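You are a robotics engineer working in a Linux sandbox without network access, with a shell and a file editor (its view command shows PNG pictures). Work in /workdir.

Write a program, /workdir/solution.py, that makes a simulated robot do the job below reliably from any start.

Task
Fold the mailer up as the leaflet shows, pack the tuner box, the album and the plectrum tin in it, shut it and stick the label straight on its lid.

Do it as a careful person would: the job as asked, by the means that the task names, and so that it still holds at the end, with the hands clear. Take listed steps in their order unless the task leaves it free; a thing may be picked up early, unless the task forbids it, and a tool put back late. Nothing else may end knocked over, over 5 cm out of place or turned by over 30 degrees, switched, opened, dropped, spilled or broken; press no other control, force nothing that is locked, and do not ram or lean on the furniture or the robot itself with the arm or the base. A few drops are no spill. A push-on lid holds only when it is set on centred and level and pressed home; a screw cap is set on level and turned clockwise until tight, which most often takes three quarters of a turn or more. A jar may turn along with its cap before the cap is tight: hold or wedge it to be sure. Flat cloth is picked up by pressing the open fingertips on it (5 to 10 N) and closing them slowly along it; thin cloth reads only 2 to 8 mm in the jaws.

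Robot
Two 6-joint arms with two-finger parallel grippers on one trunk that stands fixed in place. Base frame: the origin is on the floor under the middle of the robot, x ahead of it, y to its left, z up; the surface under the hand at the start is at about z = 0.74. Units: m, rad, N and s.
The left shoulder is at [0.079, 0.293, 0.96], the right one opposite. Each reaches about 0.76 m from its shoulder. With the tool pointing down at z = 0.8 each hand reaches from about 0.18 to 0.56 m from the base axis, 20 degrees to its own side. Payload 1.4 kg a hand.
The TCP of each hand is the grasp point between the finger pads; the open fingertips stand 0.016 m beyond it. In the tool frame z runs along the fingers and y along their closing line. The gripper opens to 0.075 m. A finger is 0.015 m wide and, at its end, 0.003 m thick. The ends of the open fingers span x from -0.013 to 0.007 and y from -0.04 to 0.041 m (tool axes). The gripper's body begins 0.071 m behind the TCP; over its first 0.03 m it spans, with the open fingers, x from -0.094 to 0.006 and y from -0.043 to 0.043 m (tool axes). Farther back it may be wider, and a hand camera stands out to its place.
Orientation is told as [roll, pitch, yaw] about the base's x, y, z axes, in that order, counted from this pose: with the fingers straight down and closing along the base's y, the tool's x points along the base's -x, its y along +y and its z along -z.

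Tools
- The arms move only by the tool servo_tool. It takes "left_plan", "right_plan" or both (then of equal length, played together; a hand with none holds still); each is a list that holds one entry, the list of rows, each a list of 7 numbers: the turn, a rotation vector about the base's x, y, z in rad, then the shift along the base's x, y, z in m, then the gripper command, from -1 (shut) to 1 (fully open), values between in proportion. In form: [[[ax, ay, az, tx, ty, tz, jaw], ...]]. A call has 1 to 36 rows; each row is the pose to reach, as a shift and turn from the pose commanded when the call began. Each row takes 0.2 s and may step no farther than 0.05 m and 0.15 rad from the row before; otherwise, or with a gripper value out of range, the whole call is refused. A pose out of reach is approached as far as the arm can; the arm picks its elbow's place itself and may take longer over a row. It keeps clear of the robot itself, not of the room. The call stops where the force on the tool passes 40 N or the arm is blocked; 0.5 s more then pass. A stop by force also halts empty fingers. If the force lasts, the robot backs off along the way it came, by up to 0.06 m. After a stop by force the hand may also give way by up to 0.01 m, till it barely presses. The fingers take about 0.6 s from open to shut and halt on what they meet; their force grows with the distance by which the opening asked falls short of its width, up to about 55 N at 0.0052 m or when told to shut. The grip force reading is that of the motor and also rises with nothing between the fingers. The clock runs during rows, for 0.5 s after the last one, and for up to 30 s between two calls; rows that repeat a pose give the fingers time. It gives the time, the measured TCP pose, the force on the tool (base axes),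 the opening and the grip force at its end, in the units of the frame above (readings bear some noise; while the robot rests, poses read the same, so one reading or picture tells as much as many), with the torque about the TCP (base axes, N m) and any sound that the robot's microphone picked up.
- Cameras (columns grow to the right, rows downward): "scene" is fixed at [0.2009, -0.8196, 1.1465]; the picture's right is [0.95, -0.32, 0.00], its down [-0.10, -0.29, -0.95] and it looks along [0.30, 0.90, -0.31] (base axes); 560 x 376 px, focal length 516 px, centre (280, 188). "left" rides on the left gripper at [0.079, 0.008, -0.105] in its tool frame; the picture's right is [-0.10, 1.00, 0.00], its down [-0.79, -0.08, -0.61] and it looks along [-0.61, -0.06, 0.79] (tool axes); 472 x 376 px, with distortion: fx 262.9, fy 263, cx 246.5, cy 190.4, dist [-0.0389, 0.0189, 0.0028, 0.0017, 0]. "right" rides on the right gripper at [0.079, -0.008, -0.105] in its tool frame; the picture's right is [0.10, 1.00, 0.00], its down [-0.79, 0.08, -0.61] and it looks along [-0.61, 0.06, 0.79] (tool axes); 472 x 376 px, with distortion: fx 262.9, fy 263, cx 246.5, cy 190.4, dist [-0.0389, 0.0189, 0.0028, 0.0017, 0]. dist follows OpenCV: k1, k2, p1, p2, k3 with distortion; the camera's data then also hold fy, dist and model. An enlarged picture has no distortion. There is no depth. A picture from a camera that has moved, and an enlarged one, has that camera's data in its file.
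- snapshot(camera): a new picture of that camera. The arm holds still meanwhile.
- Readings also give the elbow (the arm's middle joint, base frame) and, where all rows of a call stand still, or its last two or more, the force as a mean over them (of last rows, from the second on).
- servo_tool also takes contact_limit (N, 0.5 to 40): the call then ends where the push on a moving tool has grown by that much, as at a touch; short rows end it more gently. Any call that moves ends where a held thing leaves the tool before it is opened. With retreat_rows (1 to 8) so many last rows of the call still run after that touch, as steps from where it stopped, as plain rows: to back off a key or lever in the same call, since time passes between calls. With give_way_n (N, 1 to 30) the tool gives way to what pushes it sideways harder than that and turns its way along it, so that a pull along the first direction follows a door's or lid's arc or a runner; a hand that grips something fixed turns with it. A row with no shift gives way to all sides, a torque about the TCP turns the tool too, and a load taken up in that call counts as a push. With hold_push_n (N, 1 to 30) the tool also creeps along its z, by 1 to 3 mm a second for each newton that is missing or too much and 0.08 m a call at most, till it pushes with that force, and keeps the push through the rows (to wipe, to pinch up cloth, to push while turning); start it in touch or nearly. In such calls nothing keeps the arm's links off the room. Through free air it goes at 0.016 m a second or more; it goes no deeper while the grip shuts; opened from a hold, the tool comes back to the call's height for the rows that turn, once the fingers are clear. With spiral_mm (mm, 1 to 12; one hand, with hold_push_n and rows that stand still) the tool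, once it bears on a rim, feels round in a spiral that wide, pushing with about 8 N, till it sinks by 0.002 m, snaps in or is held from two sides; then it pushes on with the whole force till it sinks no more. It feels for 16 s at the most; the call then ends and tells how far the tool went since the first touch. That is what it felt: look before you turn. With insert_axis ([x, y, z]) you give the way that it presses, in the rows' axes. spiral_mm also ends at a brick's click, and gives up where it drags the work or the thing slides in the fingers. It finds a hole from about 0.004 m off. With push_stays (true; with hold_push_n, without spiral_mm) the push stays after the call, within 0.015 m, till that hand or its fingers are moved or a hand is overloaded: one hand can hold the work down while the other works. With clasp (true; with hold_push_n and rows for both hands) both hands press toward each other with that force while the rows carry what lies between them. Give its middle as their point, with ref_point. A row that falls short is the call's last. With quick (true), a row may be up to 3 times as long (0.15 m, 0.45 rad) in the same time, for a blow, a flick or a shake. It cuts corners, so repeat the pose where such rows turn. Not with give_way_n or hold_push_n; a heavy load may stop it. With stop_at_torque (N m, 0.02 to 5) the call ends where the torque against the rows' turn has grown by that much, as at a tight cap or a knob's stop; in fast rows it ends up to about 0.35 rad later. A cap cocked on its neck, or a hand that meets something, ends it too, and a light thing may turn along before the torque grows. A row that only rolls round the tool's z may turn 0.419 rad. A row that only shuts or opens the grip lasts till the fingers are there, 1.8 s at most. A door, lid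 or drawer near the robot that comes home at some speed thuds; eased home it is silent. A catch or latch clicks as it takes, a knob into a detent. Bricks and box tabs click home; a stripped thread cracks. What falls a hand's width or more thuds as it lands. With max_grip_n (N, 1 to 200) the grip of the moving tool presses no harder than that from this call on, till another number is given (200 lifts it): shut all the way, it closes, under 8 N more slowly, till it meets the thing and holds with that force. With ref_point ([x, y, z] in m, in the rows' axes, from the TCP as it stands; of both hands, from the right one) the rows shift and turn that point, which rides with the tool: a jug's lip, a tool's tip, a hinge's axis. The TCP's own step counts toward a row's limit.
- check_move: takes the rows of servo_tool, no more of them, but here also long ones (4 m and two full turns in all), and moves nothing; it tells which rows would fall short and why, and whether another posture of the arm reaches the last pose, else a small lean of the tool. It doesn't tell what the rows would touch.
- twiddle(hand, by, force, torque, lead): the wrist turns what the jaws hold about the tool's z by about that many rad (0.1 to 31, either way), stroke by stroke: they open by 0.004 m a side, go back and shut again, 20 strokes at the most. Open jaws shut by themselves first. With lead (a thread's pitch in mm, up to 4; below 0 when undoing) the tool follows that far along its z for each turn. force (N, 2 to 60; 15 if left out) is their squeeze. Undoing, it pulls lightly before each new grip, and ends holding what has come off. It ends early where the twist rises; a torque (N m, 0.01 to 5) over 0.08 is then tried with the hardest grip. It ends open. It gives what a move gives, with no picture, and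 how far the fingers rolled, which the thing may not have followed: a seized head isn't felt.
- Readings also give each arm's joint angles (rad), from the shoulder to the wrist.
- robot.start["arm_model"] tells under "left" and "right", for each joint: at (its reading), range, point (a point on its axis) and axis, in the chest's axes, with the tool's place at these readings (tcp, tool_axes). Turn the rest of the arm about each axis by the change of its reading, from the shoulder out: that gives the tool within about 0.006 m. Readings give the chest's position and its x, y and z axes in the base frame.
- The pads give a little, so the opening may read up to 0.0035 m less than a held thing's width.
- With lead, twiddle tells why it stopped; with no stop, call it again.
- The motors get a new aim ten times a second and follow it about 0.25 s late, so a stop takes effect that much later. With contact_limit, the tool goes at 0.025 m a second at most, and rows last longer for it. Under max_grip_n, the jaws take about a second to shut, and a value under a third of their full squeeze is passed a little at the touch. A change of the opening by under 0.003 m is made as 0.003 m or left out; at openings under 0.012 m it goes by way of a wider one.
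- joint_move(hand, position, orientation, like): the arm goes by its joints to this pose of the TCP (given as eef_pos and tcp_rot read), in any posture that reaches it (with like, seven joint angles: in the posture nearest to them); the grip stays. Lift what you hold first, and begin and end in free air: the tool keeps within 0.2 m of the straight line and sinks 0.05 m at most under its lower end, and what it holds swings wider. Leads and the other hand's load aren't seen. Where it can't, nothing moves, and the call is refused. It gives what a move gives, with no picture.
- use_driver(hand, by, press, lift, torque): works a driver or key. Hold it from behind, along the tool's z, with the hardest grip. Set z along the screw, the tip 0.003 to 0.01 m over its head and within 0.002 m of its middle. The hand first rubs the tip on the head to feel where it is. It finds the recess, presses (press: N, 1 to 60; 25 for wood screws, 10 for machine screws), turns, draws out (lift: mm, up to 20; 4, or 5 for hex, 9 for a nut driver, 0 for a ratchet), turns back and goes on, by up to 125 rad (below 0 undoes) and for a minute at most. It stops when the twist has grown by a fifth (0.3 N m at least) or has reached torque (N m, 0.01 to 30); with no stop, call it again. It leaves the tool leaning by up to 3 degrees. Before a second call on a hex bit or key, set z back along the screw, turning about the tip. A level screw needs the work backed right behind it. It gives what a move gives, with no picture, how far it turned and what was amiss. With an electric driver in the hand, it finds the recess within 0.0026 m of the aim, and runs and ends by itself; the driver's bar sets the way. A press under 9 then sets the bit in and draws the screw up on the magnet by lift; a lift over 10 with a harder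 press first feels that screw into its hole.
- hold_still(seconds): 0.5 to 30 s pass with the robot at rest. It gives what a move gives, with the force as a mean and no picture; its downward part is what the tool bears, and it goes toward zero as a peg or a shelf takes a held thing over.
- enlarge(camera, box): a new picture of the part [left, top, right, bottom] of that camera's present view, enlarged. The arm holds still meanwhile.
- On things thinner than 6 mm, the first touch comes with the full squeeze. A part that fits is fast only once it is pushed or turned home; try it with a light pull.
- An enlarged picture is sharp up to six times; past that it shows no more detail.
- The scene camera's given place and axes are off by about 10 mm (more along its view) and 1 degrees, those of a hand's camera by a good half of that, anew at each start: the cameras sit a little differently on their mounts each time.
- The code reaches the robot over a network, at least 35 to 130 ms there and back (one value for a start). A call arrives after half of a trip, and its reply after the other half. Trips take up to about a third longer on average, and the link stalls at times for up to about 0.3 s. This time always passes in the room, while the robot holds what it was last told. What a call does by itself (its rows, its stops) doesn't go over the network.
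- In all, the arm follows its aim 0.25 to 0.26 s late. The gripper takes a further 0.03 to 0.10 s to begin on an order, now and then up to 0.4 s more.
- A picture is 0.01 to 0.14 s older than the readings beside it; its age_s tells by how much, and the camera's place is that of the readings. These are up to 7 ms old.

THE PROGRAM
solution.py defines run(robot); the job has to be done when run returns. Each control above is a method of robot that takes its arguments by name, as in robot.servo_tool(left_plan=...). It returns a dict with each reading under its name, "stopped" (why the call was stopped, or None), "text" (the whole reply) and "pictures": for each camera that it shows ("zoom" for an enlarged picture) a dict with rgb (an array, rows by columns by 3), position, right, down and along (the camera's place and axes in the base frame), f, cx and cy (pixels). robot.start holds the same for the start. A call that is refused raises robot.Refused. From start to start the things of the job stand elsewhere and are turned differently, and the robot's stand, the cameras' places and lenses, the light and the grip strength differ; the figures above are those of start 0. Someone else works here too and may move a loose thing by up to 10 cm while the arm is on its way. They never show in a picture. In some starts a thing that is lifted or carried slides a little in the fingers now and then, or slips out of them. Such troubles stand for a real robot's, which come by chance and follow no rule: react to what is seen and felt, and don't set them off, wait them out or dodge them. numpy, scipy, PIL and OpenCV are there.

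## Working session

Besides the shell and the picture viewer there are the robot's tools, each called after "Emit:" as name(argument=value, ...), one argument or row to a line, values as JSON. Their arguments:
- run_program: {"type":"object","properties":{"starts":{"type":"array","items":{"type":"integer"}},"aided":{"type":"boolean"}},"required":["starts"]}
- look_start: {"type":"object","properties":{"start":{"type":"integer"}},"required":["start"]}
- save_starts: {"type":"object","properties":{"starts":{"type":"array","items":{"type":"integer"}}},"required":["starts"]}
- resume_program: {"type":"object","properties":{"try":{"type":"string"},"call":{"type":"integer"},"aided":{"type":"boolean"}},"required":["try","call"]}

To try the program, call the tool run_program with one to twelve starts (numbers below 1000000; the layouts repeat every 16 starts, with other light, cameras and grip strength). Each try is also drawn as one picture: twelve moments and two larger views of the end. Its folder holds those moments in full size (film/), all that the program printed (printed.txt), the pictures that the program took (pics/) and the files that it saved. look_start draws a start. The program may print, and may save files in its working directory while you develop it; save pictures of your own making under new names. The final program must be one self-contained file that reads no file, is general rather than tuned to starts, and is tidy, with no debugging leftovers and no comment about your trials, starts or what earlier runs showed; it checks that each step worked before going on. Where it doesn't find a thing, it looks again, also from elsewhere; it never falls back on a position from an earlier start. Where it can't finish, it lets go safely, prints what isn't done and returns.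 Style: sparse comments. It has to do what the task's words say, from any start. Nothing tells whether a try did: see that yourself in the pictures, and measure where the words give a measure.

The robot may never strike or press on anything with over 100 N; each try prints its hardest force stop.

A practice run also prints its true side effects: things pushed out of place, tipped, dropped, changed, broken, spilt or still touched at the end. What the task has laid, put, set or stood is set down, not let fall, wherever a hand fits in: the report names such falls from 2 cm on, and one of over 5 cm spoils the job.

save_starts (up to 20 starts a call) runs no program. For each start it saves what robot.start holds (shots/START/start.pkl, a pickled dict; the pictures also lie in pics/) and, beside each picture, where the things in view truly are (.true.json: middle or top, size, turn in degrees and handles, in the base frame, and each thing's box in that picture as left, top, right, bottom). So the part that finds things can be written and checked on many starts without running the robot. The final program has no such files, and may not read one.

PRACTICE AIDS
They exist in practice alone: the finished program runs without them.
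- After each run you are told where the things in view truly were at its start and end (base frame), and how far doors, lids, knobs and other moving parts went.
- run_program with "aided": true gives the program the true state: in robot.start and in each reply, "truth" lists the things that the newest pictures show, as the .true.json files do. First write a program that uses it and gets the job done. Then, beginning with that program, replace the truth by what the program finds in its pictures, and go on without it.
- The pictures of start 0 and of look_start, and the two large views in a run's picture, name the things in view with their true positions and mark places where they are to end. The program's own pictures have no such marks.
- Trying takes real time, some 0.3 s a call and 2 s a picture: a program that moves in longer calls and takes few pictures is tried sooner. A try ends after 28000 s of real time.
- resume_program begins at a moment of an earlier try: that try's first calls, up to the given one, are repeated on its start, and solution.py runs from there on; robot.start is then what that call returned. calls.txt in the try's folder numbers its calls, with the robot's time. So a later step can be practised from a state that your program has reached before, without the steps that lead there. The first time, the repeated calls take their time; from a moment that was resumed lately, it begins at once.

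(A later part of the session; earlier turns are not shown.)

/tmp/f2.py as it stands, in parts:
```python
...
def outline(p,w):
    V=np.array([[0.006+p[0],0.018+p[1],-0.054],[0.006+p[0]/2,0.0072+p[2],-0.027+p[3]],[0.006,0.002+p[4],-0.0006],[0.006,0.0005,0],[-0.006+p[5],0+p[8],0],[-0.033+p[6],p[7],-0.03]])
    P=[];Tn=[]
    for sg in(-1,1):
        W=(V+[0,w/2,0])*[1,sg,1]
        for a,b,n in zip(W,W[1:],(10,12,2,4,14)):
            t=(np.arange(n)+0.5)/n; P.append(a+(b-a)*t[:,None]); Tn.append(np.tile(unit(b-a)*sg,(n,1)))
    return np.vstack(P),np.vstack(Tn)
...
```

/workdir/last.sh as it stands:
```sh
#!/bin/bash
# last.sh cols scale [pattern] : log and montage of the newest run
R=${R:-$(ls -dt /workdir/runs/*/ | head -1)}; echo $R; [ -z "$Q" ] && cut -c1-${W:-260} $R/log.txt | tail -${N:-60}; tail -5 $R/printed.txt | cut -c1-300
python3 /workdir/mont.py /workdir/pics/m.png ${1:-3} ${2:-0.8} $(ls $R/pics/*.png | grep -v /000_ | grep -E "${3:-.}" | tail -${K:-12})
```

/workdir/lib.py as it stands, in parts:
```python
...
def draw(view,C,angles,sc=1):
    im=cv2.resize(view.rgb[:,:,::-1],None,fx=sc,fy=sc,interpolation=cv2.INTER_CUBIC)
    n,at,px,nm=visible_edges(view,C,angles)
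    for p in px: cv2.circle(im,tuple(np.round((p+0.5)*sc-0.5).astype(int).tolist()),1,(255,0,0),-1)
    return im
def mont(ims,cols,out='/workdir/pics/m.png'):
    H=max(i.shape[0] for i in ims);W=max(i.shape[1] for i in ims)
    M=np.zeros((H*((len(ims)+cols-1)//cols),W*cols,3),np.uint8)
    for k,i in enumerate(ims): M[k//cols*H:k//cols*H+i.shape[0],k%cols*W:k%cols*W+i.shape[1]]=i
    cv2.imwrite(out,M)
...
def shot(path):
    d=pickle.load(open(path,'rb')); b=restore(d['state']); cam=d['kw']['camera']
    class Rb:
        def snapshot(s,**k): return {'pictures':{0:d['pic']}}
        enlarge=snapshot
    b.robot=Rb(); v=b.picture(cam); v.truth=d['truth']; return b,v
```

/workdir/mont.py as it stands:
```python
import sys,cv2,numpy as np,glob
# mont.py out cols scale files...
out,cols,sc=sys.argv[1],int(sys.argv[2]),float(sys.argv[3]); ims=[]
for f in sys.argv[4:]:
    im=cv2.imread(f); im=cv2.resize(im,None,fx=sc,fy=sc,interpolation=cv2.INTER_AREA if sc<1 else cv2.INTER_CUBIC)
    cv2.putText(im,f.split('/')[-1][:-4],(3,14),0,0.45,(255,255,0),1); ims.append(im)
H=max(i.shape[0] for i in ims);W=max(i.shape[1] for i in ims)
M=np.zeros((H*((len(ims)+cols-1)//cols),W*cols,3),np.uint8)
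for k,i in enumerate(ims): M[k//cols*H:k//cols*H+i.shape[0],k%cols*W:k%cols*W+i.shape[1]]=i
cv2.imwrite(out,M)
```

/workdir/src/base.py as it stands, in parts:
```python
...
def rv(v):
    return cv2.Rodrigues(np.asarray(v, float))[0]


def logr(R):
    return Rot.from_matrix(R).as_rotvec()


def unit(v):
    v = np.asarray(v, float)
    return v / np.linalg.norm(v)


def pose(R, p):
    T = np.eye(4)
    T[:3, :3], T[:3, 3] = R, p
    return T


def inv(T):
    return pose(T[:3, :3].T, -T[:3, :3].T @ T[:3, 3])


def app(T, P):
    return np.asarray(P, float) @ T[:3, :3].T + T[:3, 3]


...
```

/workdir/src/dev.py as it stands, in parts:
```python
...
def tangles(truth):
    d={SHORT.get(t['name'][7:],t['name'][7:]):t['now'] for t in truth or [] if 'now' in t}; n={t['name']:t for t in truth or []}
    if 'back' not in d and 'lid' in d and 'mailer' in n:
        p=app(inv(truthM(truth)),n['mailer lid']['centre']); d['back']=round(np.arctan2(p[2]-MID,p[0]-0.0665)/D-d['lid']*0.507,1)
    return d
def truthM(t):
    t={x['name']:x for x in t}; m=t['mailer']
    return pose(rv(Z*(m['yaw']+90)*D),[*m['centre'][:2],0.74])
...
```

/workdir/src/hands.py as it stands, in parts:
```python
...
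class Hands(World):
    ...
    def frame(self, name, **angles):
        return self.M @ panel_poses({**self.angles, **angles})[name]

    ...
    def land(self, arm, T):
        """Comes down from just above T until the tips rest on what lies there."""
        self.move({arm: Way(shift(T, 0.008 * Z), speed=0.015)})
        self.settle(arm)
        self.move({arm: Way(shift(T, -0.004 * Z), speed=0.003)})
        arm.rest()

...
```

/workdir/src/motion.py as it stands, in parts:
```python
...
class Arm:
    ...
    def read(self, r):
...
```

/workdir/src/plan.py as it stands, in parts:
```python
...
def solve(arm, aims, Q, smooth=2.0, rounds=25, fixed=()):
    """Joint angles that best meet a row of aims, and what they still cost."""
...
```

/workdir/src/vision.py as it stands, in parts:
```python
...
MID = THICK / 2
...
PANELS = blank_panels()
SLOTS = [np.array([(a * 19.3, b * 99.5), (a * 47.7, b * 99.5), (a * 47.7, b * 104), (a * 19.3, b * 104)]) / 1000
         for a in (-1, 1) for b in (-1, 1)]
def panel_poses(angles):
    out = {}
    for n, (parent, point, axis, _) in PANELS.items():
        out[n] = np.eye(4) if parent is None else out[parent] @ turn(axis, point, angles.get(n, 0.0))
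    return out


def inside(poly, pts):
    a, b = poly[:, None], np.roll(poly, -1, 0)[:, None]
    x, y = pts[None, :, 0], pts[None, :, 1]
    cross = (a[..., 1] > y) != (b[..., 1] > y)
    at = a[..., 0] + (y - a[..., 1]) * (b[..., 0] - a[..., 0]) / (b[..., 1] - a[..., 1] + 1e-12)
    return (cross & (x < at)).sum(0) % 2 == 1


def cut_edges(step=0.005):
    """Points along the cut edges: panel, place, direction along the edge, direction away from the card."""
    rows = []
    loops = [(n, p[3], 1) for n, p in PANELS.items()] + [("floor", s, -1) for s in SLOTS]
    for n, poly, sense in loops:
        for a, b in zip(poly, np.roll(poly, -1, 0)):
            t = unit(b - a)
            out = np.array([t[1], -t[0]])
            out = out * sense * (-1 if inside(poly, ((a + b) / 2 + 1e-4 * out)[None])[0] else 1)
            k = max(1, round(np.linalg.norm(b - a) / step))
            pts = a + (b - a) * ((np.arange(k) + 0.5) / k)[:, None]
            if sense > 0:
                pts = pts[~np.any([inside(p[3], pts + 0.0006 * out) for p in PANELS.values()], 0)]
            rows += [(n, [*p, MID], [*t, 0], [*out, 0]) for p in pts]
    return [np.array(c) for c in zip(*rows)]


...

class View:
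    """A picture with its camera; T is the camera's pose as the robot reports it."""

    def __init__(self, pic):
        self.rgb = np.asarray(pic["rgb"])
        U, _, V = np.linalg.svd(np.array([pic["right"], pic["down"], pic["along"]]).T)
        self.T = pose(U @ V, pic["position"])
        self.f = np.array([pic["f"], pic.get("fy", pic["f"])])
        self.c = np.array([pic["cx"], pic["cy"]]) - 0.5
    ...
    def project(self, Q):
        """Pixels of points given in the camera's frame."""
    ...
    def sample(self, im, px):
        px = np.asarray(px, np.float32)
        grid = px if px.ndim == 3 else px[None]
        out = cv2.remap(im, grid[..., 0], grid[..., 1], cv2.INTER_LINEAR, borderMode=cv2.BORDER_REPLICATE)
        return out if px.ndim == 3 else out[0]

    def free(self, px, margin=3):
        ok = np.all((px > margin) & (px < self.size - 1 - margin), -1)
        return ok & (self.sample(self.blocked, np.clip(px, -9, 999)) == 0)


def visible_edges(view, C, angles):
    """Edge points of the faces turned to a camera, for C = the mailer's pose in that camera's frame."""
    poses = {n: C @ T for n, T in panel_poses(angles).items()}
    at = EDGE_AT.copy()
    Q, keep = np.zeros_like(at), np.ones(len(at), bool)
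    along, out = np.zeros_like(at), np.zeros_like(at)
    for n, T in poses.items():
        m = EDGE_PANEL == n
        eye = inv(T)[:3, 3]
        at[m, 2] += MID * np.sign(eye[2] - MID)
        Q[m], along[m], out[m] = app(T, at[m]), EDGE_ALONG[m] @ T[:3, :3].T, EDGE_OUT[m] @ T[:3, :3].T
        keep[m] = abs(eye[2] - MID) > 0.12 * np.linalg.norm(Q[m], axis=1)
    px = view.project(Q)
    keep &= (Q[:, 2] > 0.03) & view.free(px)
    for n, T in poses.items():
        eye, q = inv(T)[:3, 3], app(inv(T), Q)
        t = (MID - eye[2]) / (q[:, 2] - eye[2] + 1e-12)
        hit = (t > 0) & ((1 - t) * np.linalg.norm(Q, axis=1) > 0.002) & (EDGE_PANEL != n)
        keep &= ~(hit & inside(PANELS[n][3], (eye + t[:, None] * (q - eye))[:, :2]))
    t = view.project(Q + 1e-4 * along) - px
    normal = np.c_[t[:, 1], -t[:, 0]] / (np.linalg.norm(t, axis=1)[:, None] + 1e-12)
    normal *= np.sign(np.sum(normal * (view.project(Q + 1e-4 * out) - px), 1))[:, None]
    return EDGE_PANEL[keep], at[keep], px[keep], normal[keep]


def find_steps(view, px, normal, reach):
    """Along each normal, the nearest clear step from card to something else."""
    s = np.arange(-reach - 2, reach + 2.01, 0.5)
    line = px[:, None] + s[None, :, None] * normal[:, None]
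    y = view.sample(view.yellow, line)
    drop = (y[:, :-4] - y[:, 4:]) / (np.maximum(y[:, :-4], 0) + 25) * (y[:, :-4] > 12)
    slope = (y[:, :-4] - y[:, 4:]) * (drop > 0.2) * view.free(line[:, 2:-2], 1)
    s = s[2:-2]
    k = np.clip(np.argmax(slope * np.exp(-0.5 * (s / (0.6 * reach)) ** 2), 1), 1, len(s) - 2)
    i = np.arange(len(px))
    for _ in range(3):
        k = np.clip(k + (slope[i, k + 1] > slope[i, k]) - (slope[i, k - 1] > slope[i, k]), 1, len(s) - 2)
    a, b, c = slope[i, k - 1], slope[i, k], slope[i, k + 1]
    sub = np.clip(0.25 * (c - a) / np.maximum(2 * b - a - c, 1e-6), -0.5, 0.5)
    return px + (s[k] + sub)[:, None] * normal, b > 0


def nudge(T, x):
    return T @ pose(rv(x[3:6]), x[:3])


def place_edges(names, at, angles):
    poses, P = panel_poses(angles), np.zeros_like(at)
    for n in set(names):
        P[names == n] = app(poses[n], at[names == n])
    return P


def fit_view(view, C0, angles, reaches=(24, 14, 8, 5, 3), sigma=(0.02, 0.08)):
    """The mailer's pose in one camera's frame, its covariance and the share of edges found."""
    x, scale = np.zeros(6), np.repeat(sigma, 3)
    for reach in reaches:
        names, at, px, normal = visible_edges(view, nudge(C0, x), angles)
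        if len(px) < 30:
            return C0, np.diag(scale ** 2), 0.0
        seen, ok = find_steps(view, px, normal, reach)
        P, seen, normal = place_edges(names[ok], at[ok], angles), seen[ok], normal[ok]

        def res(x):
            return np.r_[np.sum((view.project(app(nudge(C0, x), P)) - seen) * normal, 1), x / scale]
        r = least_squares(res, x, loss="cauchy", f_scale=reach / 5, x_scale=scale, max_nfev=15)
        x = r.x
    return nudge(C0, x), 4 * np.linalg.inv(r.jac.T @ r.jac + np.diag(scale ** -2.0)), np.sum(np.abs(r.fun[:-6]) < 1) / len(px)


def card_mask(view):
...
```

```bash
cd /workdir && N=140 W=230 K=24 ./last.sh 4 0.7 zoom | grep -v travel
```

```text
/workdir/runs/045_start3/
   sight right 0.61 [-3.   0.5 -0.2]
56 down r goal [  -0.9 -205.4    0.9] at [   0.7 -203.8    0.9] rot [0.5 0.8 0.1] F [-2.5 -5.4 25.8] w 0.0745 {'top_r': 1.2}
57 shut r goal [  -0.9 -205.4    0.9] at [   1.5 -201.8    1.7] rot [ 1.1  0.8 -0.1] F [-2.1 -3.5 27.1] w 0.0688 {}
58 roll r goal [   2.3 -192.6   25.7] at [   4.  -188.9   28.3] rot [-1.2 -0.4 -0.3] F [-4.3  0.4 27.8] w 0.0637 {'inner_r': 49.4, 'top_r': 5.5}
   sight right 0.86 [ 1.2  8.3 -1. ]
  !! call 66 stopped: stopped in row 2 (right hand): the force on the tool passed its limit at 40 N (the readings are from after the stop); the commanded pose is now the me
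68 down r goal [-95.8 -56.3   2.6] at [-94.1 -54.1   4.4] rot [ 0.  -0.5 -0.2] F [-0.8  1.2 21. ] w 0.0749 {'top_r': -2.7, 'inner_r': 33.2}
69 shut r goal [-95.8 -56.3   2.6] at [-93.2 -54.2   4. ] rot [ 0.1 -0.7 -0. ] F [-1.   0.9 20.9] w 0.0677 {}
70 roll r goal [-90.9 -54.1  17.4] at [-72.7 -51.7   8.5] rot [ 1.6 -3.3  1.2] F [-0.4 -0.8 17.1] w 0.0151 {'front': 2.0}
   sight right 0.57 [-3.9 14.4 -1.5]
81 down r goal [-100.8  -46.1    2.6] at [-99.2 -43.7   4.2] rot [ 0.8 -0.3 -0.6] F [-3.7 -0.5 18.4] w 0.0749 {}
82 shut r goal [-100.8  -46.1    2.6] at [-98.2 -44.    4.3] rot [ 0.8 -0.6 -0.5] F [-3.  -0.6 20.9] w 0.0688 {}
83 roll r goal [-95.9 -43.9  17.9] at [-95.9 -44.4  17.5] rot [-0.5 -0.1 -0.1] F [-4.2 -0.1 22.8] w 0.0659 {'front': 26.6}
    86  {'front': 8.3} ([0.36, 0.0, 0.742], -92.0, 0)
[18. 20.  2.  1.  1.  1.  1.  1.  2.  0.  1.  0.  0.  0.  0.  7.]
   sight right 0.7 [ 1.9 -0.9 -3.8]
104 grasp r goal [-71.5 -50.8  30.5] at [-68.8 -48.5  33.6] rot [ 1.1 -0.4  1.1] F [2.3 1.7 0.8] w 0.0022 {'front': 77.7}
    109 over {'front': 142.7, 'fear_r': -8.5, 'fear_l': -8.4} ([0.381, 0.001, 0.741], -94.0, 0)
    113 front {'front': 87.4, 'fear_r': -10.7, 'fear_l': -10.7} ([0.356, -0.01, 0.742], -92.0, 0)
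== saved front call 114 t 221.9
    116 slid {'front': 92.4} ([0.387, 0.016, 0.741], -95.0, 0)
[ 0. 11.  2.  1.  3.  3.  2.  3.  2.  2.  2. 14.  0.  0.  0.  2. 11.  5.]
13.245730722610707 2
   sight left 0.82 [-8.5  5.2  1.1]
  !! call 125 stopped: stopped in row 4 (left hand): the force on the tool passed its limit at 40 N (the readings are from after the stop); the commanded pose is now the mea
    128  {'front': 88.9, 'lid': 1.2, 'back': 1.3, 'inner_r': 34.2} ([0.39, 0.02, 0.787], -94.0, 10)
    137 under {'wing_l': 9.6, 'outer_r': 1.0, 'front': 87.3, 'bear_r': 1.3, 'back': 7.8} ([0.389, 0.017, 0.742], -95.0, 0)
== saved under call 137 t 255.1
    139 swung {'wing_l': 19.3, 'back': 92.8} ([0.376, 0.021, 0.741], -88.0, 0)
142 wing l goal [ 55.9 113.5 108.1] at [ 52.8 123.  101.7] rot [3.2 3.1 2.7] F [ 4.2 -1.5  9.5] w 0.0025 {'wing_l': -12.6, 'back': 82.2, 'lid': 20.3}
    147 over {'wing_l': -7.4, 'lid': 12.8, 'back': 135.2} ([0.355, 0.017, 0.741], -102.0, 0)
    153 back {'wing_l': -4.8, 'bear_l': -1.2} ([0.384, 0.017, 0.741], -89.0, 0)
== saved back call 153 t 310.5
[13. 35. 32. 71. 64. 25. 22. 20. 36. 84.  0.] [38. 61. 57. 55. 44. 17. 22. 24. 37. 79.  0.]
   sight left 0.29 [-2.9 -4.3  3.8]
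   sight right 0.3 [-2.7  0.3  6.2]
    166  {'fear_l': 147.4, 'fear_r': 2.4, 'front': 84.1, 'back': 71.8} ([0.38, 0.018, 0.744], -91.0, 2)
    169  {'fear_l': 88.8, 'fear_r': 150.6, 'front': 86.3} ([0.386, 0.014, 0.744], -89.0, 1)
    171  {'fear_r': 94.2, 'bear_r': -1.0, 'front': 84.5} ([0.382, 0.014, 0.745], -90.0, 2)
    177 fears {'fear_l': 85.2} ([0.382, 0.014, 0.741], -96.0, 0)
== saved fears call 177 t 370.1
[  0.   0.   0.   0.   0.   0.   1.   8.  16.  67. 106.  55. 311.  18.] 45.13262045973384 2
   sight left 0.31 [-2.   3.7 -3.4]
    191  {'bear_l': 100.0, 'fear_r': 86.6, 'back': 20.0, 'wing_l': 50.3} ([0.349, -0.011, 0.741], -85.0, 0)
    195 ear {'bear_l': 58.4, 'back': 28.4, 'wing_l': 39.5} ([0.349, -0.011, 0.741], -86.0, 0)
[0. 0. 0. 0. 0.]
    197  {'back': 34.6} ([0.349, -0.011, 0.741], -86.0, 0)
    203 upright {} ([0.349, -0.011, 0.742], -86.0, 0)
[ 20. 124.  17.   8.   5.   3.   1.   0.   0.   0.   0.   0.   0.   0.] 2.5642138973108217 0
   sight right 0.55 [ 2.   2.2 -4.2]
    217  {'bear_r': 162.1, 'back': 32.7, 'wing_r': -1.4, 'lid': 5.6} ([0.347, -0.008, 0.741], -86.0, 0)
    220 ear {'bear_r': 94.2} ([0.347, -0.008, 0.741], -86.0, 0)
[ 1. 24.  5.  1.  1.]
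    222  {'back': 46.1, 'wing_r': 19.8, 'inner_r': 35.2} ([0.347, -0.008, 0.741], -86.0, 0)
    228 upright {} ([0.347, -0.008, 0.742], -86.0, 0)
== saved bears call 228 t 512.5
[6. 6. 6. 5. 4. 3. 2. 2. 2. 2. 2. 1. 1. 1. 1. 0. 0. 0. 0. 0.] 2.4315602342036553 0
   sight left 0.42 [-9.3  6.8  5. ]
== saved held1 call 237 t 533.0
238 ('side', 1) l goal [-18.  253.9  -0.7] at [-17.4 254.3  -2.8] rot [ 0.5 -0.3 -0.2] F [0.2 0.2 4.5] w 0.0 {'back': 27.4}
239 ('side', 2) l goal [-18.1 244.9  -0.7] at [-16.8 245.2  -3. ] rot [0.5 0.1 0.4] F [-1.5 -0.8  2.2] w 0.0 {}
240 ('side', [3, 4]) l goal [-18.  228.8  54.6] at [-19.4 222.3  57.7] rot [-1.6  0.3  0.3] F [ 0.3 -0.  -1.8] w 0.0 {}
241 ('side', [5, 6]) l goal [-17.7 188.5 101.3] at [-17.6 186.3 102.6] rot [-0.9 -0.2  0.3] F [ 0.2  1.3 -1.6] w 0.0 {}
242 ('side', [7, 8]) l goal [-19.  143.1 118.7] at [-17.3 140.2 116.6] rot [-0.6 -0.2  0.4] F [-2.4  1.2 -0.1] w 0.0256 {}
243 ('side', 9) l goal [-18.9 117.8 115.8] at [-17.9 115.4 111.9] rot [0.  0.2 0.4] F [-1.5  1.4 -0.8] w 0.0389 {}
    244  {} ([0.347, -0.008, 0.741], -86.0, 0)
245 ('side', 10) l goal [-19.  112.1 100.4] at [-24.2 120.1  89.5] rot [2.3 1.4 0.7] F [0.6 1.4 1.3] w 0.0486 {}
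246 ('side', 11) l goal [-19.  106.3  91.4] at [-24.6 114.7  81. ] rot [2.1 1.  0.5] F [0.6 1.2 1.6] w 0.0518 {}
247 ('side', 12) l goal [-19.  100.5  81.6] at [-25.2 109.8  70.6] rot [2.3 1.4 0.5] F [-1.9  2.1  0.5] w 0.0518 {}
248 ('side', 13) l goal [-19.   95.7  71.2] at [-24.7 106.   59.4] rot [2.7 1.2 0.6] F [-1.3  1.6  0.5] w 0.0518 {}
    249  {} ([0.347, -0.008, 0.741], -86.0, 0)
250 ('side', 14) l goal [-19.   93.5  61.5] at [-26.  104.4  49.1] rot [2.5 1.4 0.4] F [-1.9  1.4  0.4] w 0.0486 {}
251 ('side', 15) l goal [-19.   94.8  51.6] at [-26.8 105.9  40.2] rot [2.9 2.  0.4] F [-2.9  1.   0.3] w 0.0457 {}
252 ('side', 16) l goal [-18.9  97.6  42.8] at [-27.8 107.9  32.2] rot [2.6 1.7 0.3] F [-1.4  1.5  0. ] w 0.0382 {}
    253  {} ([0.347, -0.008, 0.741], -86.0, 0)
254 ('side', 17) l goal [-18.9 101.6  35.5] at [-25.3 110.2  27.1] rot [1.8 1.4 0.3] F [-0.9  2.9  0.2] w 0.0302 {}
255 ('side', 18) l goal [-18.9 106.4  30. ] at [-23.7 113.7  24.2] rot [1.5 0.8 0.5] F [-0.9  1.3 -0.5] w 0.0205 {}
256 ('side', 19) l goal [-18.9 112.   26.7] at [-19.7 105.5  24.1] rot [-0.8 -0.   0.3] F [-0.  -3.7  5.4] w 0.0022 {'fear_l': 89.8}
    257  {} ([0.348, -0.007, 0.741], -87.0, 0)
    264 side {'fear_l': 85.2} ([0.348, -0.007, 0.742], -87.0, 0)
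== saved side1 call 264 t 575.0
[6. 6. 6. 5. 4. 3. 2. 2. 2. 2. 2. 1. 1. 1. 1. 0. 0. 0. 0. 0.] 2.60030978017319 0
   sight right 0.28 [-1.3 -0.3  0.8]
== saved held-1 call 275 t 595.5
276 ('side', 1) r goal [  -6.9 -237.7   21.7] at [  -2.4 -239.7   25.5] rot [-0.3 -2.2  0.1] F [-0.8 -0.9  1.6] w 0.0 {}
277 ('side', 2) r goal [  -6.7 -229.    21.9] at [ -10.8 -224.6   26.8] rot [ 1.  -0.2  0.3] F [ 2.  -1.  -0.8] w 0.0 {'inner_r': 37.6, 'top_r': -1.4}
278 ('side', [3, 4]) r goal [  -7.9 -199.1   67.5] at [  -8.3 -195.6   70.4] rot [ 0.8 -1.   0.4] F [-0.1 -1.1 -1. ] w 0.0 {'inner_r': 46.6, 'outer_r': 0.0}
279 ('side', [5, 6]) r goal [ -10.  -155.8  101.2] at [  -8.8 -152.   106.5] rot [ 1.1 -1.2  0.3] F [ 0.4 -0.7 -2.2] w 0.0 {'inner_r': 44.8}
280 ('side', [7, 8]) r goal [ -10.1 -113.6  106.1] at [  -7.6 -111.3  108.5] rot [ 0.7 -1.3  0.3] F [-2.1 -2.1  0.6] w 0.027 {}
281 ('side', 9) r goal [ -9.8 -91.1  97.7] at [ -9.4 -90.5  98.8] rot [ 0.3 -0.9  0.3] F [-2.1 -2.4 -0.8] w 0.0385 {}
    282  {} ([0.348, -0.007, 0.741], -87.0, 0)
283 ('side', 10) r goal [ -10.1 -105.1   95.6] at [ -10.4 -109.4   95.1] rot [-1.  -1.2  0.6] F [ 2.7  1.  -1.2] w 0.0475 {}
284 ('side', 11) r goal [-10.  -99.3  86.6] at [ -13.8 -105.8   83. ] rot [-1.3 -0.3  0.2] F [-0.2 -0.5  1.6] w 0.0515 {}
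285 ('side', 12) r goal [-10.  -93.3  76.7] at [ -15.4 -100.9   71.6] rot [-1.6  0.1  0.3] F [-1.7 -1.1  0. ] w 0.0515 {}
286 ('side', 13) r goal [-10.  -88.5  66.3] at [-15.5 -97.1  60.2] rot [-1.8  0.   0.2] F [-1.8 -1.2  1.1] w 0.0515 {}
    287  {} ([0.348, -0.007, 0.741], -87.0, 0)
288 ('side', 14) r goal [-10.  -86.2  56.5] at [-16.4 -94.1  50.9] rot [-1.8  0.   0.5] F [-2.2 -1.4  0.1] w 0.0486 {}
289 ('side', 15) r goal [-10.  -87.5  46.6] at [-15.7 -95.6  41.5] rot [-1.5 -0.1  0.3] F [-2.2 -0.7  0.4] w 0.0454 {}
290 ('side', 16) r goal [-10.  -90.3  37.8] at [-15.8 -97.4  32.8] rot [-1.1  0.1  0.6] F [-1.3 -2.1  1.2] w 0.0385 {}
    291  {} ([0.348, -0.007, 0.741], -87.0, 0)
292 ('side', 17) r goal [-10.  -94.3  30.5] at [ -15.1 -100.4   28.3] rot [-1.   0.   0.7] F [-2.  -2.4  0.4] w 0.0306 {}
293 ('side', 18) r goal [-10.  -99.1  25. ] at [ -13.2 -103.3   25.3] rot [-0.6 -0.1  0.3] F [-1.7 -0.8 -0.6] w 0.0205 {}
294 ('side', 19) r goal [ -10.  -104.7   21.7] at [ -12.6 -103.4   24.9] rot [ 0.1 -0.4  0.9] F [1.1 2.9 5.4] w 0.0022 {'fear_r': 91.8}
    295  {} ([0.348, -0.007, 0.741], -87.0, 0)
    302 side {'fear_r': 87.2} ([0.348, -0.007, 0.742], -87.0, 0)
== saved side-1 call 302 t 635.3
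```

View /workdir/pics/m.png

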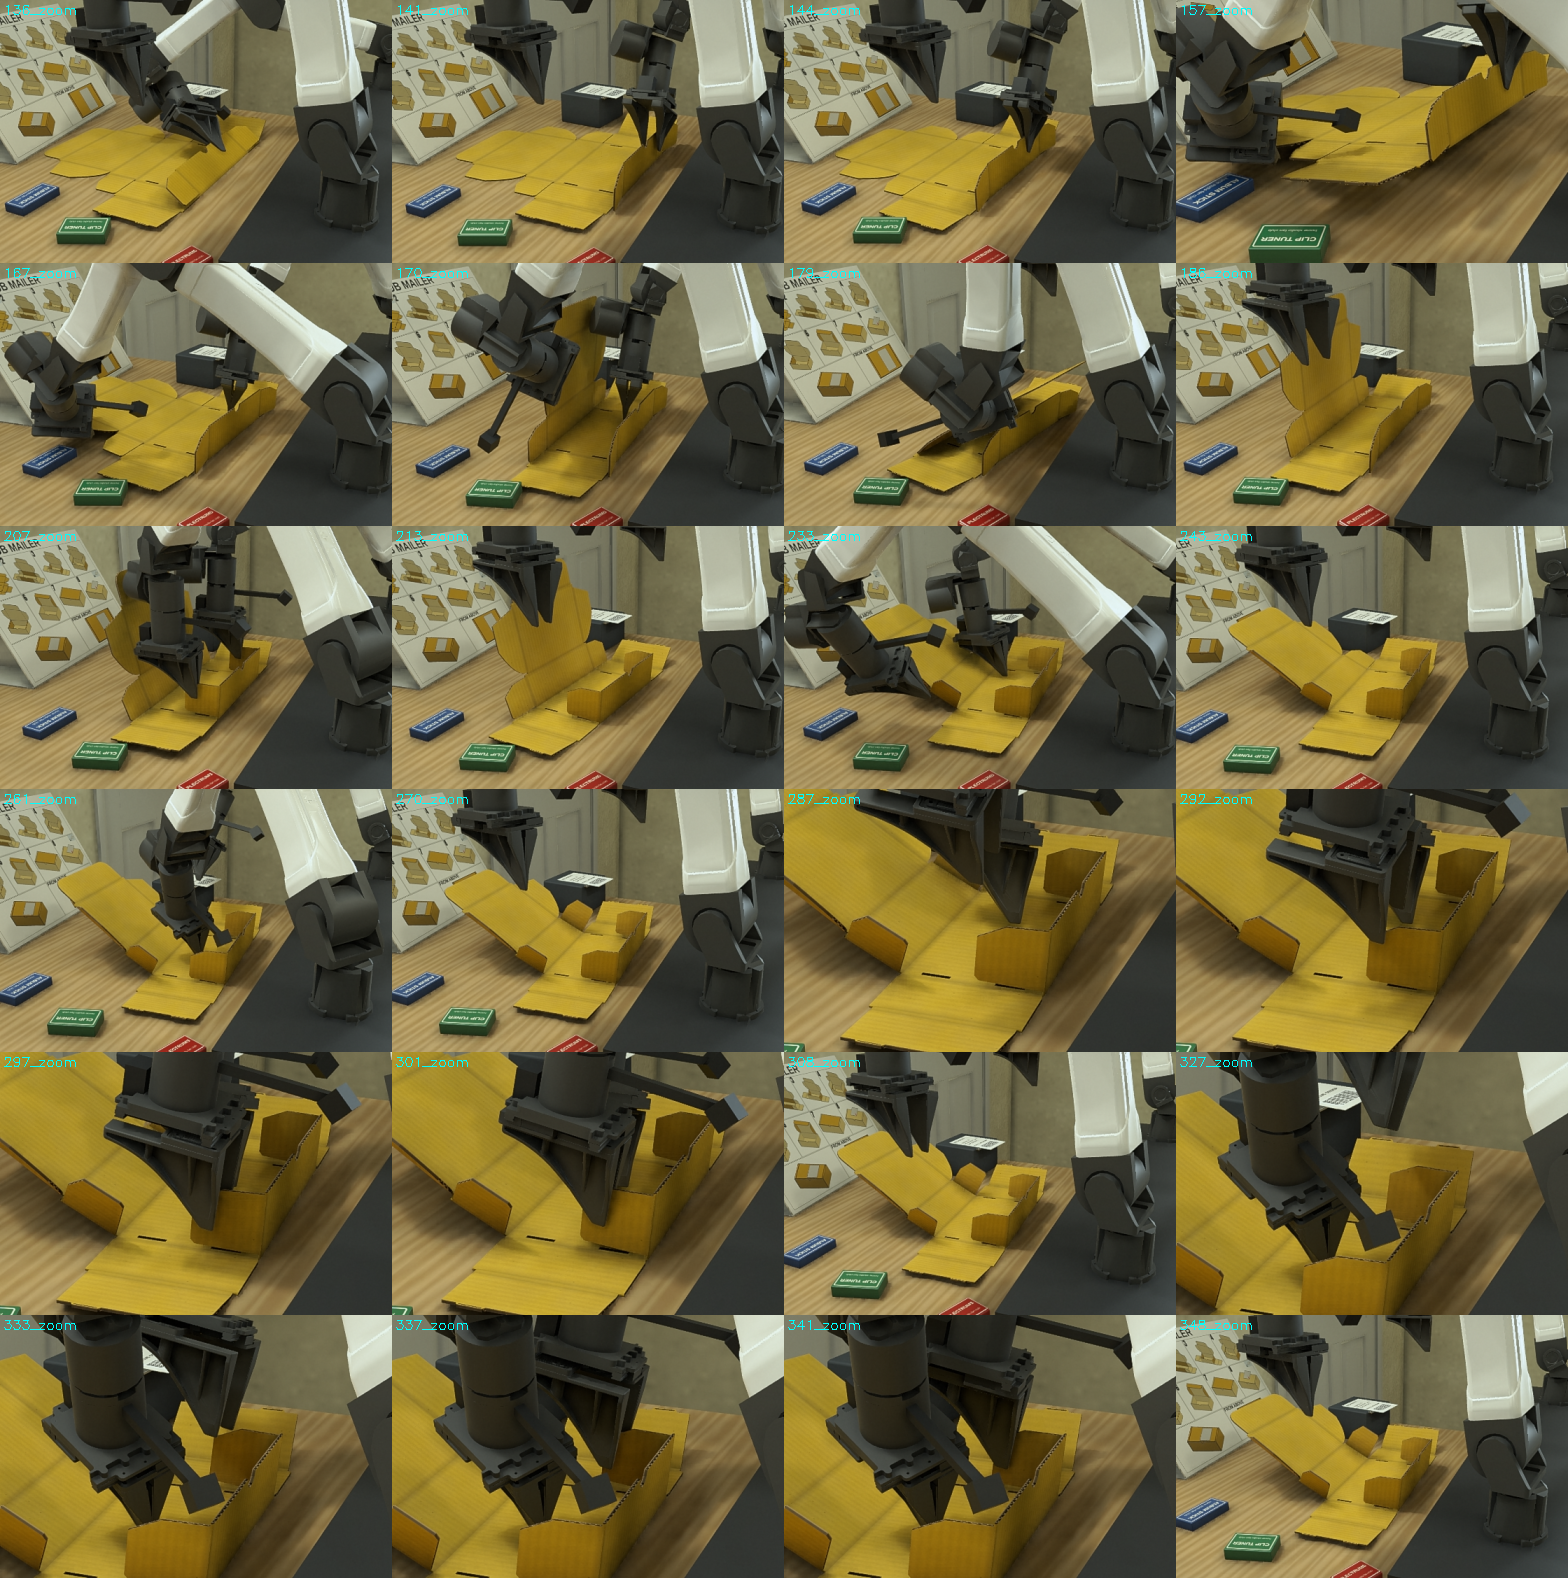

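```bash
cd /workdir
grep -E "^(63|64|65|66|67|122|123|124|125|126) " runs/045_start3/trace.txt | cut -c1-200; head -20 runs/045_start3/log.txt | cut -c1-220
python3 - <<'E'
s=open('/workdir/src/vision.py').read()
a=s.index('def cut_edges'); b=s.index('class View')
s=s[:a]+'''def rim_points(step=0.005):
    """Points round each panel: panel, place, direction along the rim, direction away from the card, cut or crease."""
    rows = []
    for n, poly, sense in [(n, p[3], 1) for n, p in PANELS.items()] + [("floor", s, -1) for s in SLOTS]:
        for a, b in zip(poly, np.roll(poly, -1, 0)):
            t = unit(b - a)
            out = np.array([t[1], -t[0]])
            out = out * sense * (-1 if inside(poly, ((a + b) / 2 + 1e-4 * out)[None])[0] else 1)
            k = max(1, round(np.linalg.norm(b - a) / step))
            pts = a + (b - a) * ((np.arange(k) + 0.5) / k)[:, None]
            joined = np.any([inside(p[3], pts + 0.0006 * out) for p in PANELS.values()], 0) & (sense > 0)
            rows += [(NAMES.index(n), [*p, MID], [*t, 0], [*out, 0], not j) for p, j in zip(pts, joined)]
    return [np.array(c) for c in zip(*rows)]


def half_planes(outline):
    hull = cv2.convexHull(outline.astype(np.float32))[:, 0]
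    t = np.roll(hull, -1, 0) - hull
    n = np.c_[t[:, 1], -t[:, 0]] / np.linalg.norm(t, axis=1)[:, None]
    return np.resize(np.c_[n, -np.sum(n * hull, 1)], (8, 3))


def carries(a, b):
    return b is not None and (a == b or carries(a, PANELS[b][0]))


NAMES = list(PANELS)
RIM_PANEL, RIM_AT, RIM_ALONG, RIM_OUT, RIM_CUT = rim_points()
OUTLINES = [np.c_[p[3], np.full(len(p[3]), MID)] for p in PANELS.values()]
BOUNDS = np.array([half_planes(p[3]) for p in PANELS.values()])
CARRIES = np.array([[carries(a, b) for b in NAMES] for a in NAMES])


'''+s[b:]
a=s.index('def visible_edges'); b=s.index('def find_steps')
s=s[:a]+'''def frames(C, angles):
    return C @ np.array(list(panel_poses(angles).values()))


def each(F, P):
    return np.einsum("nij,nj->ni", F[:, :3, :3], P) + F[:, :3, 3]


def silhouette(view, F, shrink=1):
    """The pixels that the mailer covers, for F = its panels' poses in the camera's frame."""
    mask = np.zeros(view.size[::-1] // shrink, np.uint8)
    Q = [app(T, outline) for T, outline in zip(F, OUTLINES)]
    px = (np.clip(view.project(np.vstack(Q)), -4000, 4000) + 0.5) / shrink - 0.5
    for q, p in zip(Q, np.split(np.round(px * 16).astype(np.int32), np.cumsum([len(q) for q in Q]))):
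        if q[:, 2].min() > 0.01:
            cv2.fillConvexPoly(mask, p, 1, shift=4)
    return mask


def visible_edges(view, F, which=None):
    """Where a camera should see card end: panel, place on it, pixel, and the normal there that leads off the card."""
    i = np.arange(len(RIM_PANEL)) if which is None else np.flatnonzero(which[RIM_PANEL])
    eyes = -np.einsum("pji,pj->pi", F[:, :3, :3], F[:, :3, 3])
    sight = eyes[RIM_PANEL[i]] - RIM_AT[i]
    sight /= np.linalg.norm(sight, axis=1)[:, None]
    cut = RIM_CUT[i] & (np.sum(sight * RIM_OUT[i], 1) > 0.2)
    face = np.r_[np.sign(sight[:, 2]), -np.sign(sight[cut, 2])]
    i, keep, cut = np.r_[i, i[cut]], np.r_[cut | (np.abs(sight[:, 2]) > 0.1), cut[cut]], np.r_[cut, cut[cut]]
    panel, at = RIM_PANEL[i], RIM_AT[i] + MID * face[:, None] * Z
    Q = each(F[panel], at)
    px = view.project(Q)
    keep &= (Q[:, 2] > 0.03) & view.free(px)
    i, panel, at, Q, px, face, cut = [a[keep] for a in (i, panel, at, Q, px, face, cut)]
    if not len(i):
        return panel, at, px, px
    ray = Q @ F[:, :3, :3]
    t = (MID - eyes[:, 2:]) / (ray[..., 2] + 1e-12)
    hit = eyes[:, None] + t[..., None] * ray
    hit[..., 2] = 1
    hidden = (t > 0) & ((1 - t) * np.linalg.norm(Q, axis=1) > 0.0025) & ((hit @ BOUNDS.transpose(0, 2, 1)).max(2) < 0)
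    hidden[panel, np.arange(len(panel))] = False
    along = view.project(each(F[panel], at + 1e-4 * RIM_ALONG[i])) - px
    off = view.project(each(F[panel], at + 1e-4 * np.where(cut[:, None], -face[:, None] * Z, RIM_OUT[i]))) - px
    normal = np.c_[along[:, 1], -along[:, 0]] / (np.linalg.norm(along, axis=1)[:, None] + 1e-12)
    normal *= np.sign(np.sum(normal * off, 1))[:, None]
    mask, step = silhouette(view, F), (2 + 0.002 * view.f[0] / Q[:, 2:]) * normal
    keep = ~hidden.any(0) & (view.sample(mask, px - step) > 0) & (cut | (view.sample(mask, px + step) == 0))
    return panel[keep], at[keep], px[keep], normal[keep]


'''+s[b:]
a=s.index('def place_edges'); b=s.index('def fit_view')
s=s[:a]+s[b:]
s=s.replace('''        names, at, px, normal = visible_edges(view, nudge(C0, x), angles)
''','''        panel, at, px, normal = visible_edges(view, frames(nudge(C0, x), angles))
''').replace("place_edges(names[ok], at[ok], angles)","each(frames(np.eye(4), angles)[panel[ok]], at[ok])")
s=s.replace('''    s = np.arange(-reach - 2, reach + 2.01, 0.5)
    line =''','''    if not len(px):
        return px, np.zeros(0, bool)
    s = np.arange(-reach - 2, reach + 2.01, 0.5)
    line =''')
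open('/workdir/src/vision.py','w').write(s)
s=open('/workdir/lib.py').read()
s=s.replace("n,at,px,nm=visible_edges(view,C,angles)","n,at,px,nm=visible_edges(view,frames(C,angles))")
open('/workdir/lib.py','w').write(s)
E
cat > src/fit.py <<'E'


def on_table(M, x):
    """M shifted along the base's x and y and turned about its own middle."""
    return pose(rv(Z * x[2]) @ M[:3, :3], M[:3, 3] + [x[0], x[1], 0])


class Fit:
    """The mailer's place and hinge angles, fitted to several pictures at once."""

    def __init__(self, views, M, angles):
        self.views, self.M, self.angles = views, M, dict(angles)
        self.M0, self.angles0 = M, dict(angles)
        self.errors = np.zeros((len(views), 6))  # of each camera's place
        self.votes = []
        for v in views:
            card, table = card_mask(v)
            votes = (1.4 * card - 0.6 * table - 0.4) * (v.blocked == 0)
            w, h = v.size // 2
            scale = np.linalg.norm(v.T[:3, 3] - M[:3, 3]) / v.f[0] / 0.005
            self.votes.append(cv2.resize(votes[:2 * h, :2 * w], (w, h), interpolation=cv2.INTER_AREA) * (2 * scale) ** 2)

    def camera(self, k):
        """From the base frame to that of a camera."""
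        T, e = self.views[k].T, self.errors[k]
        return inv(pose(rv(e[3:]) @ T[:3, :3], T[:3, 3] + e[:3]))

    def cover(self, F):
        return sum(votes[silhouette(v, self.camera(k) @ F, 2) > 0].sum() for k, (v, votes) in enumerate(zip(self.views, self.votes)))

    def hits(self, F, which=None, reach=2.5):
        """For each edge point that should show: its panel and whether it does."""
        found = []
        for k, v in enumerate(self.views):
            panel, _, px, normal = visible_edges(v, self.camera(k) @ F, which)
            seen, ok = find_steps(v, px, normal, reach)
            found.append(np.c_[panel, ok & (np.linalg.norm(seen - px, axis=1) < reach - 0.3)])
        return np.vstack(found).T

    def search_place(self, step):
        P = frames(np.eye(4), self.angles)
        moves = [np.multiply(m, [1, 1, 6]) for m in np.ndindex(3, 3, 3) - np.ones(3) if 0 < np.abs(m).sum() < 3]
        best = self.cover(self.M @ P)
        while step > 0.002:
            score, M = max(((self.cover(M @ P), M) for M in (on_table(self.M, step * m) for m in moves)), key=lambda c: c[0])
            if score > best:
                best, self.M = score, M
            else:
                step /= 2

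    def search_angle(self, name, low, high):
        which, scores = CARRIES[NAMES.index(name)], []
        trials = np.arange(low, high + 1, 3) * D
        for a in trials:
            F = frames(self.M, {**self.angles, name: a})
            scores.append(0.3 * self.cover(F) + np.sum(self.hits(F, which, 3.5)[1] - 0.35) - 3 * abs(a - self.angles0[name]))
        self.angles[name] = self.angles0[name] = trials[np.argmax(np.convolve(np.pad(scores, 1, "edge"), [1, 2, 1], "valid"))]

    def refine(self, reaches, loose, place=0.03):
        """Least squares on the edges; loose gives the doubt in each angle."""
        n, views = len(NAMES), self.views
        doubts = [([0.003] * 3 + [0.006] * 3) if v.arm else ([0.001] * 3 + [0.001] * 3) for v in views]
        sigma = np.r_[place, place, 8 * place, [loose.get(m, 1.5 * D) for m in NAMES], np.ravel(doubts)]
        for reach in reaches:
            F = frames(self.M, self.angles)
            hinges = each(F, np.array([p[1] for p in PANELS.values()]))
            axes = np.einsum("nij,nj->ni", F[:, :3, :3], [p[2] for p in PANELS.values()])
            axes[0] = 0
            rows, misses = [], []
            for k, v in enumerate(views):
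                C = self.camera(k)
                panel, at, px, normal = visible_edges(v, C @ F)
                seen, ok = find_steps(v, px, normal, reach)
                panel, P, px, seen, normal = panel[ok], each(F[panel[ok]], at[ok]), px[ok], seen[ok], normal[ok]
                g = np.stack([np.sum((v.project(app(C, P + 1e-5 * e)) - px) * normal, 1) / 1e-5 for e in (X, Y, Z)], 1)
                J = np.zeros((len(P), len(sigma)))
                J[:, :2], J[:, 2] = g[:, :2], np.cross(P - self.M[:3, 3], g)[:, 2]
                J[:, 3:3 + n] = np.sum(np.cross(axes, P[:, None] - hinges) * g[:, None], 2) * CARRIES.T[panel]
                J[:, 3 + n + 6 * k:9 + n + 6 * k] = -np.c_[g, np.cross(P - v.T[:3, 3], g)]
                rows.append(J)
                misses.append(np.sum((seen - px) * normal, 1))
            J, miss = np.vstack(rows), np.concatenate(misses)
            E = self.M[:3, :3] @ self.M0[:3, :3].T
            x = np.r_[(self.M - self.M0)[:2, 3], np.arctan2(E[1, 0], E[0, 0]), [self.angles[m] - self.angles0[m] for m in NAMES], self.errors.ravel()]
            dx = np.zeros(len(x))
            for scale in (reach, reach / 2, reach / 4, reach / 4):
                w = 1 / (1 + ((miss - J @ dx) / scale) ** 2) ** 2 / (4 + (reach / 3) ** 2)
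                H = J.T @ (J * w[:, None]) + np.diag(sigma ** -2.0)
                dx = np.linalg.solve(H, J.T @ (w * miss) - x / sigma ** 2)
            self.M, self.errors = on_table(self.M, dx), self.errors + dx[3 + n:].reshape(-1, 6)
            self.angles = {m: self.angles[m] + d for m, d in zip(NAMES, dx[3:])}
        self.doubt = dict(zip(NAMES, np.sqrt(np.diag(np.linalg.inv(H)))[3:]))
        panel, ok = self.hits(frames(self.M, self.angles))
        self.share = ok.sum() / (len(ok) + 10)
        self.support = {m: ok[panel == k].sum() / (np.sum(panel == k) + 3) for k, m in enumerate(NAMES)}

    def run(self, ranges, step=0.016):
        """ranges gives the least and greatest angle (degrees) of the hinges that may have moved."""
        loose = {m: 6 * D for m in ranges}
        for reaches in ((14, 9, 6, 4), (6, 4, 3, 3)):
            if step:
                self.search_place(step)
            for m in sorted(ranges, key=NAMES.index):
                self.search_angle(m, *ranges[m])
            if step:
                self.search_place(step / 2)
            self.refine(reaches, loose)
            step = 0
        return self
E
sed -i 's#src/vision.py#src/vision.py src/fit.py#' srcs
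cat > t1.py <<'E'
from lib import *
ims=[]
for f in sorted(glob.glob('runs/045_start3/shot*.pkl')):
    d=pickle.load(open(f,'rb'))
    if d['kw']['camera']!='scene' or d['n'] not in (86,109,113,139,153,177,195,228,264): continue
    b,v=shot(f); t=time.time()
    rg={'front':(-3,150),'back':(-3,150),'inner_l':(-3,50),'inner_r':(-3,50),'wing_l':(-30,60)}
    if d['n']>160: rg.update({k:(-10,120) for k in('fear_l','fear_r','bear_l','bear_r')})
    F=Fit([v],b.M,b.angles).run(rg); T=b.G@truthM(v.truth); tr=tangles(v.truth)
    print(d['n'],'%.1fs'%(time.time()-t),'share %.2f'%F.share,((F.M-T)[:2,3]*1000).round(1),round(logr(F.M[:3,:3]@T[:3,:3].T)[2]/D,1),{k:(round(F.angles[k]/D),tr.get(k),round(float(F.support[k]),1)) for k in rg})
    ims.append(draw(v,F.camera(0)@F.M,F.angles))
mont(ims,3)
E
python3 t1.py
```

```text
63 r goal [-96. -60.  31.] at [-95.9 -66.9  21.3] cmd [-86.  -37.2  42.5] push [0. 0. 0.] F [ 0.3 -0.4 -1.8] w 0.0749 q [ 57.4  31.9 114.6  36.4  95.2 -32. ] {'top_r': -2.7, 'inner_r': 33.0, 'inner_l'
64 r goal [-96. -60.  31.] at [-93.3 -58.8  31.3] cmd [-86.5 -31.   53.2] push [0. 0. 0.] F [-0.2 -0.5 -1.3] w 0.0749 q [ 57.4  30.7 113.1  37.9  94.6 -32. ] {'top_r': -2.7, 'inner_r': 33.0, 'inner_l'
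66 r goal [-96.4 -57.2   3.7] at [-96.4 -57.2   3.7] cmd [-86.6 -41.6   3.8] push [0. 0. 0.] F [0.5 0.4 1.1] w 0.0749 q [ 58.1  37.1 110.9  36.4  95.  -30.6] {'top_r': -2.7, 'inner_r': 33.2, 'inner_l'
67 r goal [-94.9 -51.7  -3.6] at [-95.8 -56.3   2.6] cmd [-83.8 -27.2 -11.6] push [0. 0. 0.] F [-1.9 -3.3  6.8] w 0.0749 q [ 58.1  37.7 110.3  36.8  94.9 -30.7] {'top_r': -2.7, 'inner_r': 33.2, 'inner
122 l goal [155.6 148.7  28.7] at [152.3 147.2  17.6] cmd [167.6 149.7  48.5] push [0. 0. 0.] F [1.3 1.5 0.6] w 0.05 q [  1.8  51.  102.  -10.1  51.2  42.6] {'front': 92.4, 'fear_r': -10.7, 'outer_r':
123 l goal [155.6 148.7  28.7] at [151.7 146.5  20.6] cmd [162.2 150.7  51.8] push [0. 0. 0.] F [ 2.7  0.5 -2.1] w 0.0504 q [  2.4  49.5 102.9  -9.6  53.3  42.3] {'front': 92.4, 'fear_r': -10.7, 'oute
124 l goal [155.6 148.7  28.7] at [158.8 145.1  37.4] cmd [181.8 154.   88.8] push [0. 0. 0.] F [-0.5 -0.9 -1.7] w 0.0504 q [  2.   48.6 101.4  -8.7  50.9  42. ] {'front': 92.4, 'fear_r': -10.7, 'oute
125 l goal [159.2 144.2  17.5] at [159.2 144.2  17.5] cmd [172.4 147.5  29.1] push [0. 0. 0.] F [0.  1.6 2.2] w 0.05 q [  1.8  52.6  99.8 -10.5  49.6  42.1] {'front': 92.4, 'fear_r': -10.7, 'outer_r':
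126 r goal [-60.3 -46.7  77.2] at [-56.3 -47.9  80.1] cmd [-42.8 -30.   98.1] push [0. 0. 0.] F [-0.4  0.6 -2. ] w 0.0022 q [ 37.3  19.9 118.7  22.3  60.2 -40.3] {'front': 88.8, 'fear_r': -10.7, 'oute
   travel left 8 0.035
   sight left 0.66 [-5.  -0.4  1.1]
41 down l goal [ -7.7 206.1  -3.4] at [ -4.6 204.8  -2.8] rot [-0.2 -0.5  0.4] F [ 0.8  0.9 19. ] w 0.0749 {}
42 shut l goal [ -7.7 206.1  -3.4] at [ -4.5 204.6  -2.9] rot [-0.2 -0.6  0.4] F [ 0.7  3.2 20.2] w 0.0691 {}
  !! call 43 stopped: stopped in row 10 (left hand): the force on the tool passed its limit at 40 N (the readings are from after the stop); the commanded pose is now the me
43 roll l goal [ -2.9 199.6  22.2] at [ -2.9 199.6  22.2] rot [0. 0. 0.] F [ 0.7 -1.2  4.2] w 0.0608 {'inner_l': 6.0}
   travel left 7 0.031
   travel right 8 0.031
   sight right 0.61 [-3.   0.5 -0.2]
56 down r goal [  -0.9 -205.4    0.9] at [   0.7 -203.8    0.9] rot [0.5 0.8 0.1] F [-2.5 -5.4 25.8] w 0.0745 {'top_r': 1.2}
57 shut r goal [  -0.9 -205.4    0.9] at [   1.5 -201.8    1.7] rot [ 1.1  0.8 -0.1] F [-2.1 -3.5 27.1] w 0.0688 {}
58 roll r goal [   2.3 -192.6   25.7] at [   4.  -188.9   28.3] rot [-1.2 -0.4 -0.3] F [-4.3  0.4 27.8] w 0.0637 {'inner_r': 49.4, 'top_r': 5.5}
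   travel right 7 0.035
   travel right 11 0.041
   sight right 0.86 [ 1.2  8.3 -1. ]
  !! call 66 stopped: stopped in row 2 (right hand): the force on the tool passed its limit at 40 N (the readings are from after the stop); the commanded pose is now the me
68 down r goal [-95.8 -56.3   2.6] at [-94.1 -54.1   4.4] rot [ 0.  -0.5 -0.2] F [-0.8  1.2 21. ] w 0.0749 {'top_r': -2.7, 'inner_r': 33.2}
69 shut r goal [-95.8 -56.3   2.6] at [-93.2 -54.2   4. ] rot [ 0.1 -0.7 -0. ] F [-1.   0.9 20.9] w 0.0677 {}
70 roll r goal [-90.9 -54.1  17.4] at [-72.7 -51.7   8.5] rot [ 1.6 -3.3  1.2] F [-0.4 -0.8 17.1] w 0.0151 {'front': 2.0}
   travel right 5 0.039Traceback (most recent call last):
  File "/workdir/t1.py", line 9, in <module>
    F=Fit([v],b.M,b.angles).run(rg); T=b.G@truthM(v.truth); tr=tangles(v.truth)
  File "<string>", line 102, in run
  File "<string>", line 42, in search_place
TypeError: unsupported operand type(s) for -: 'ndindex' and 'float'
```

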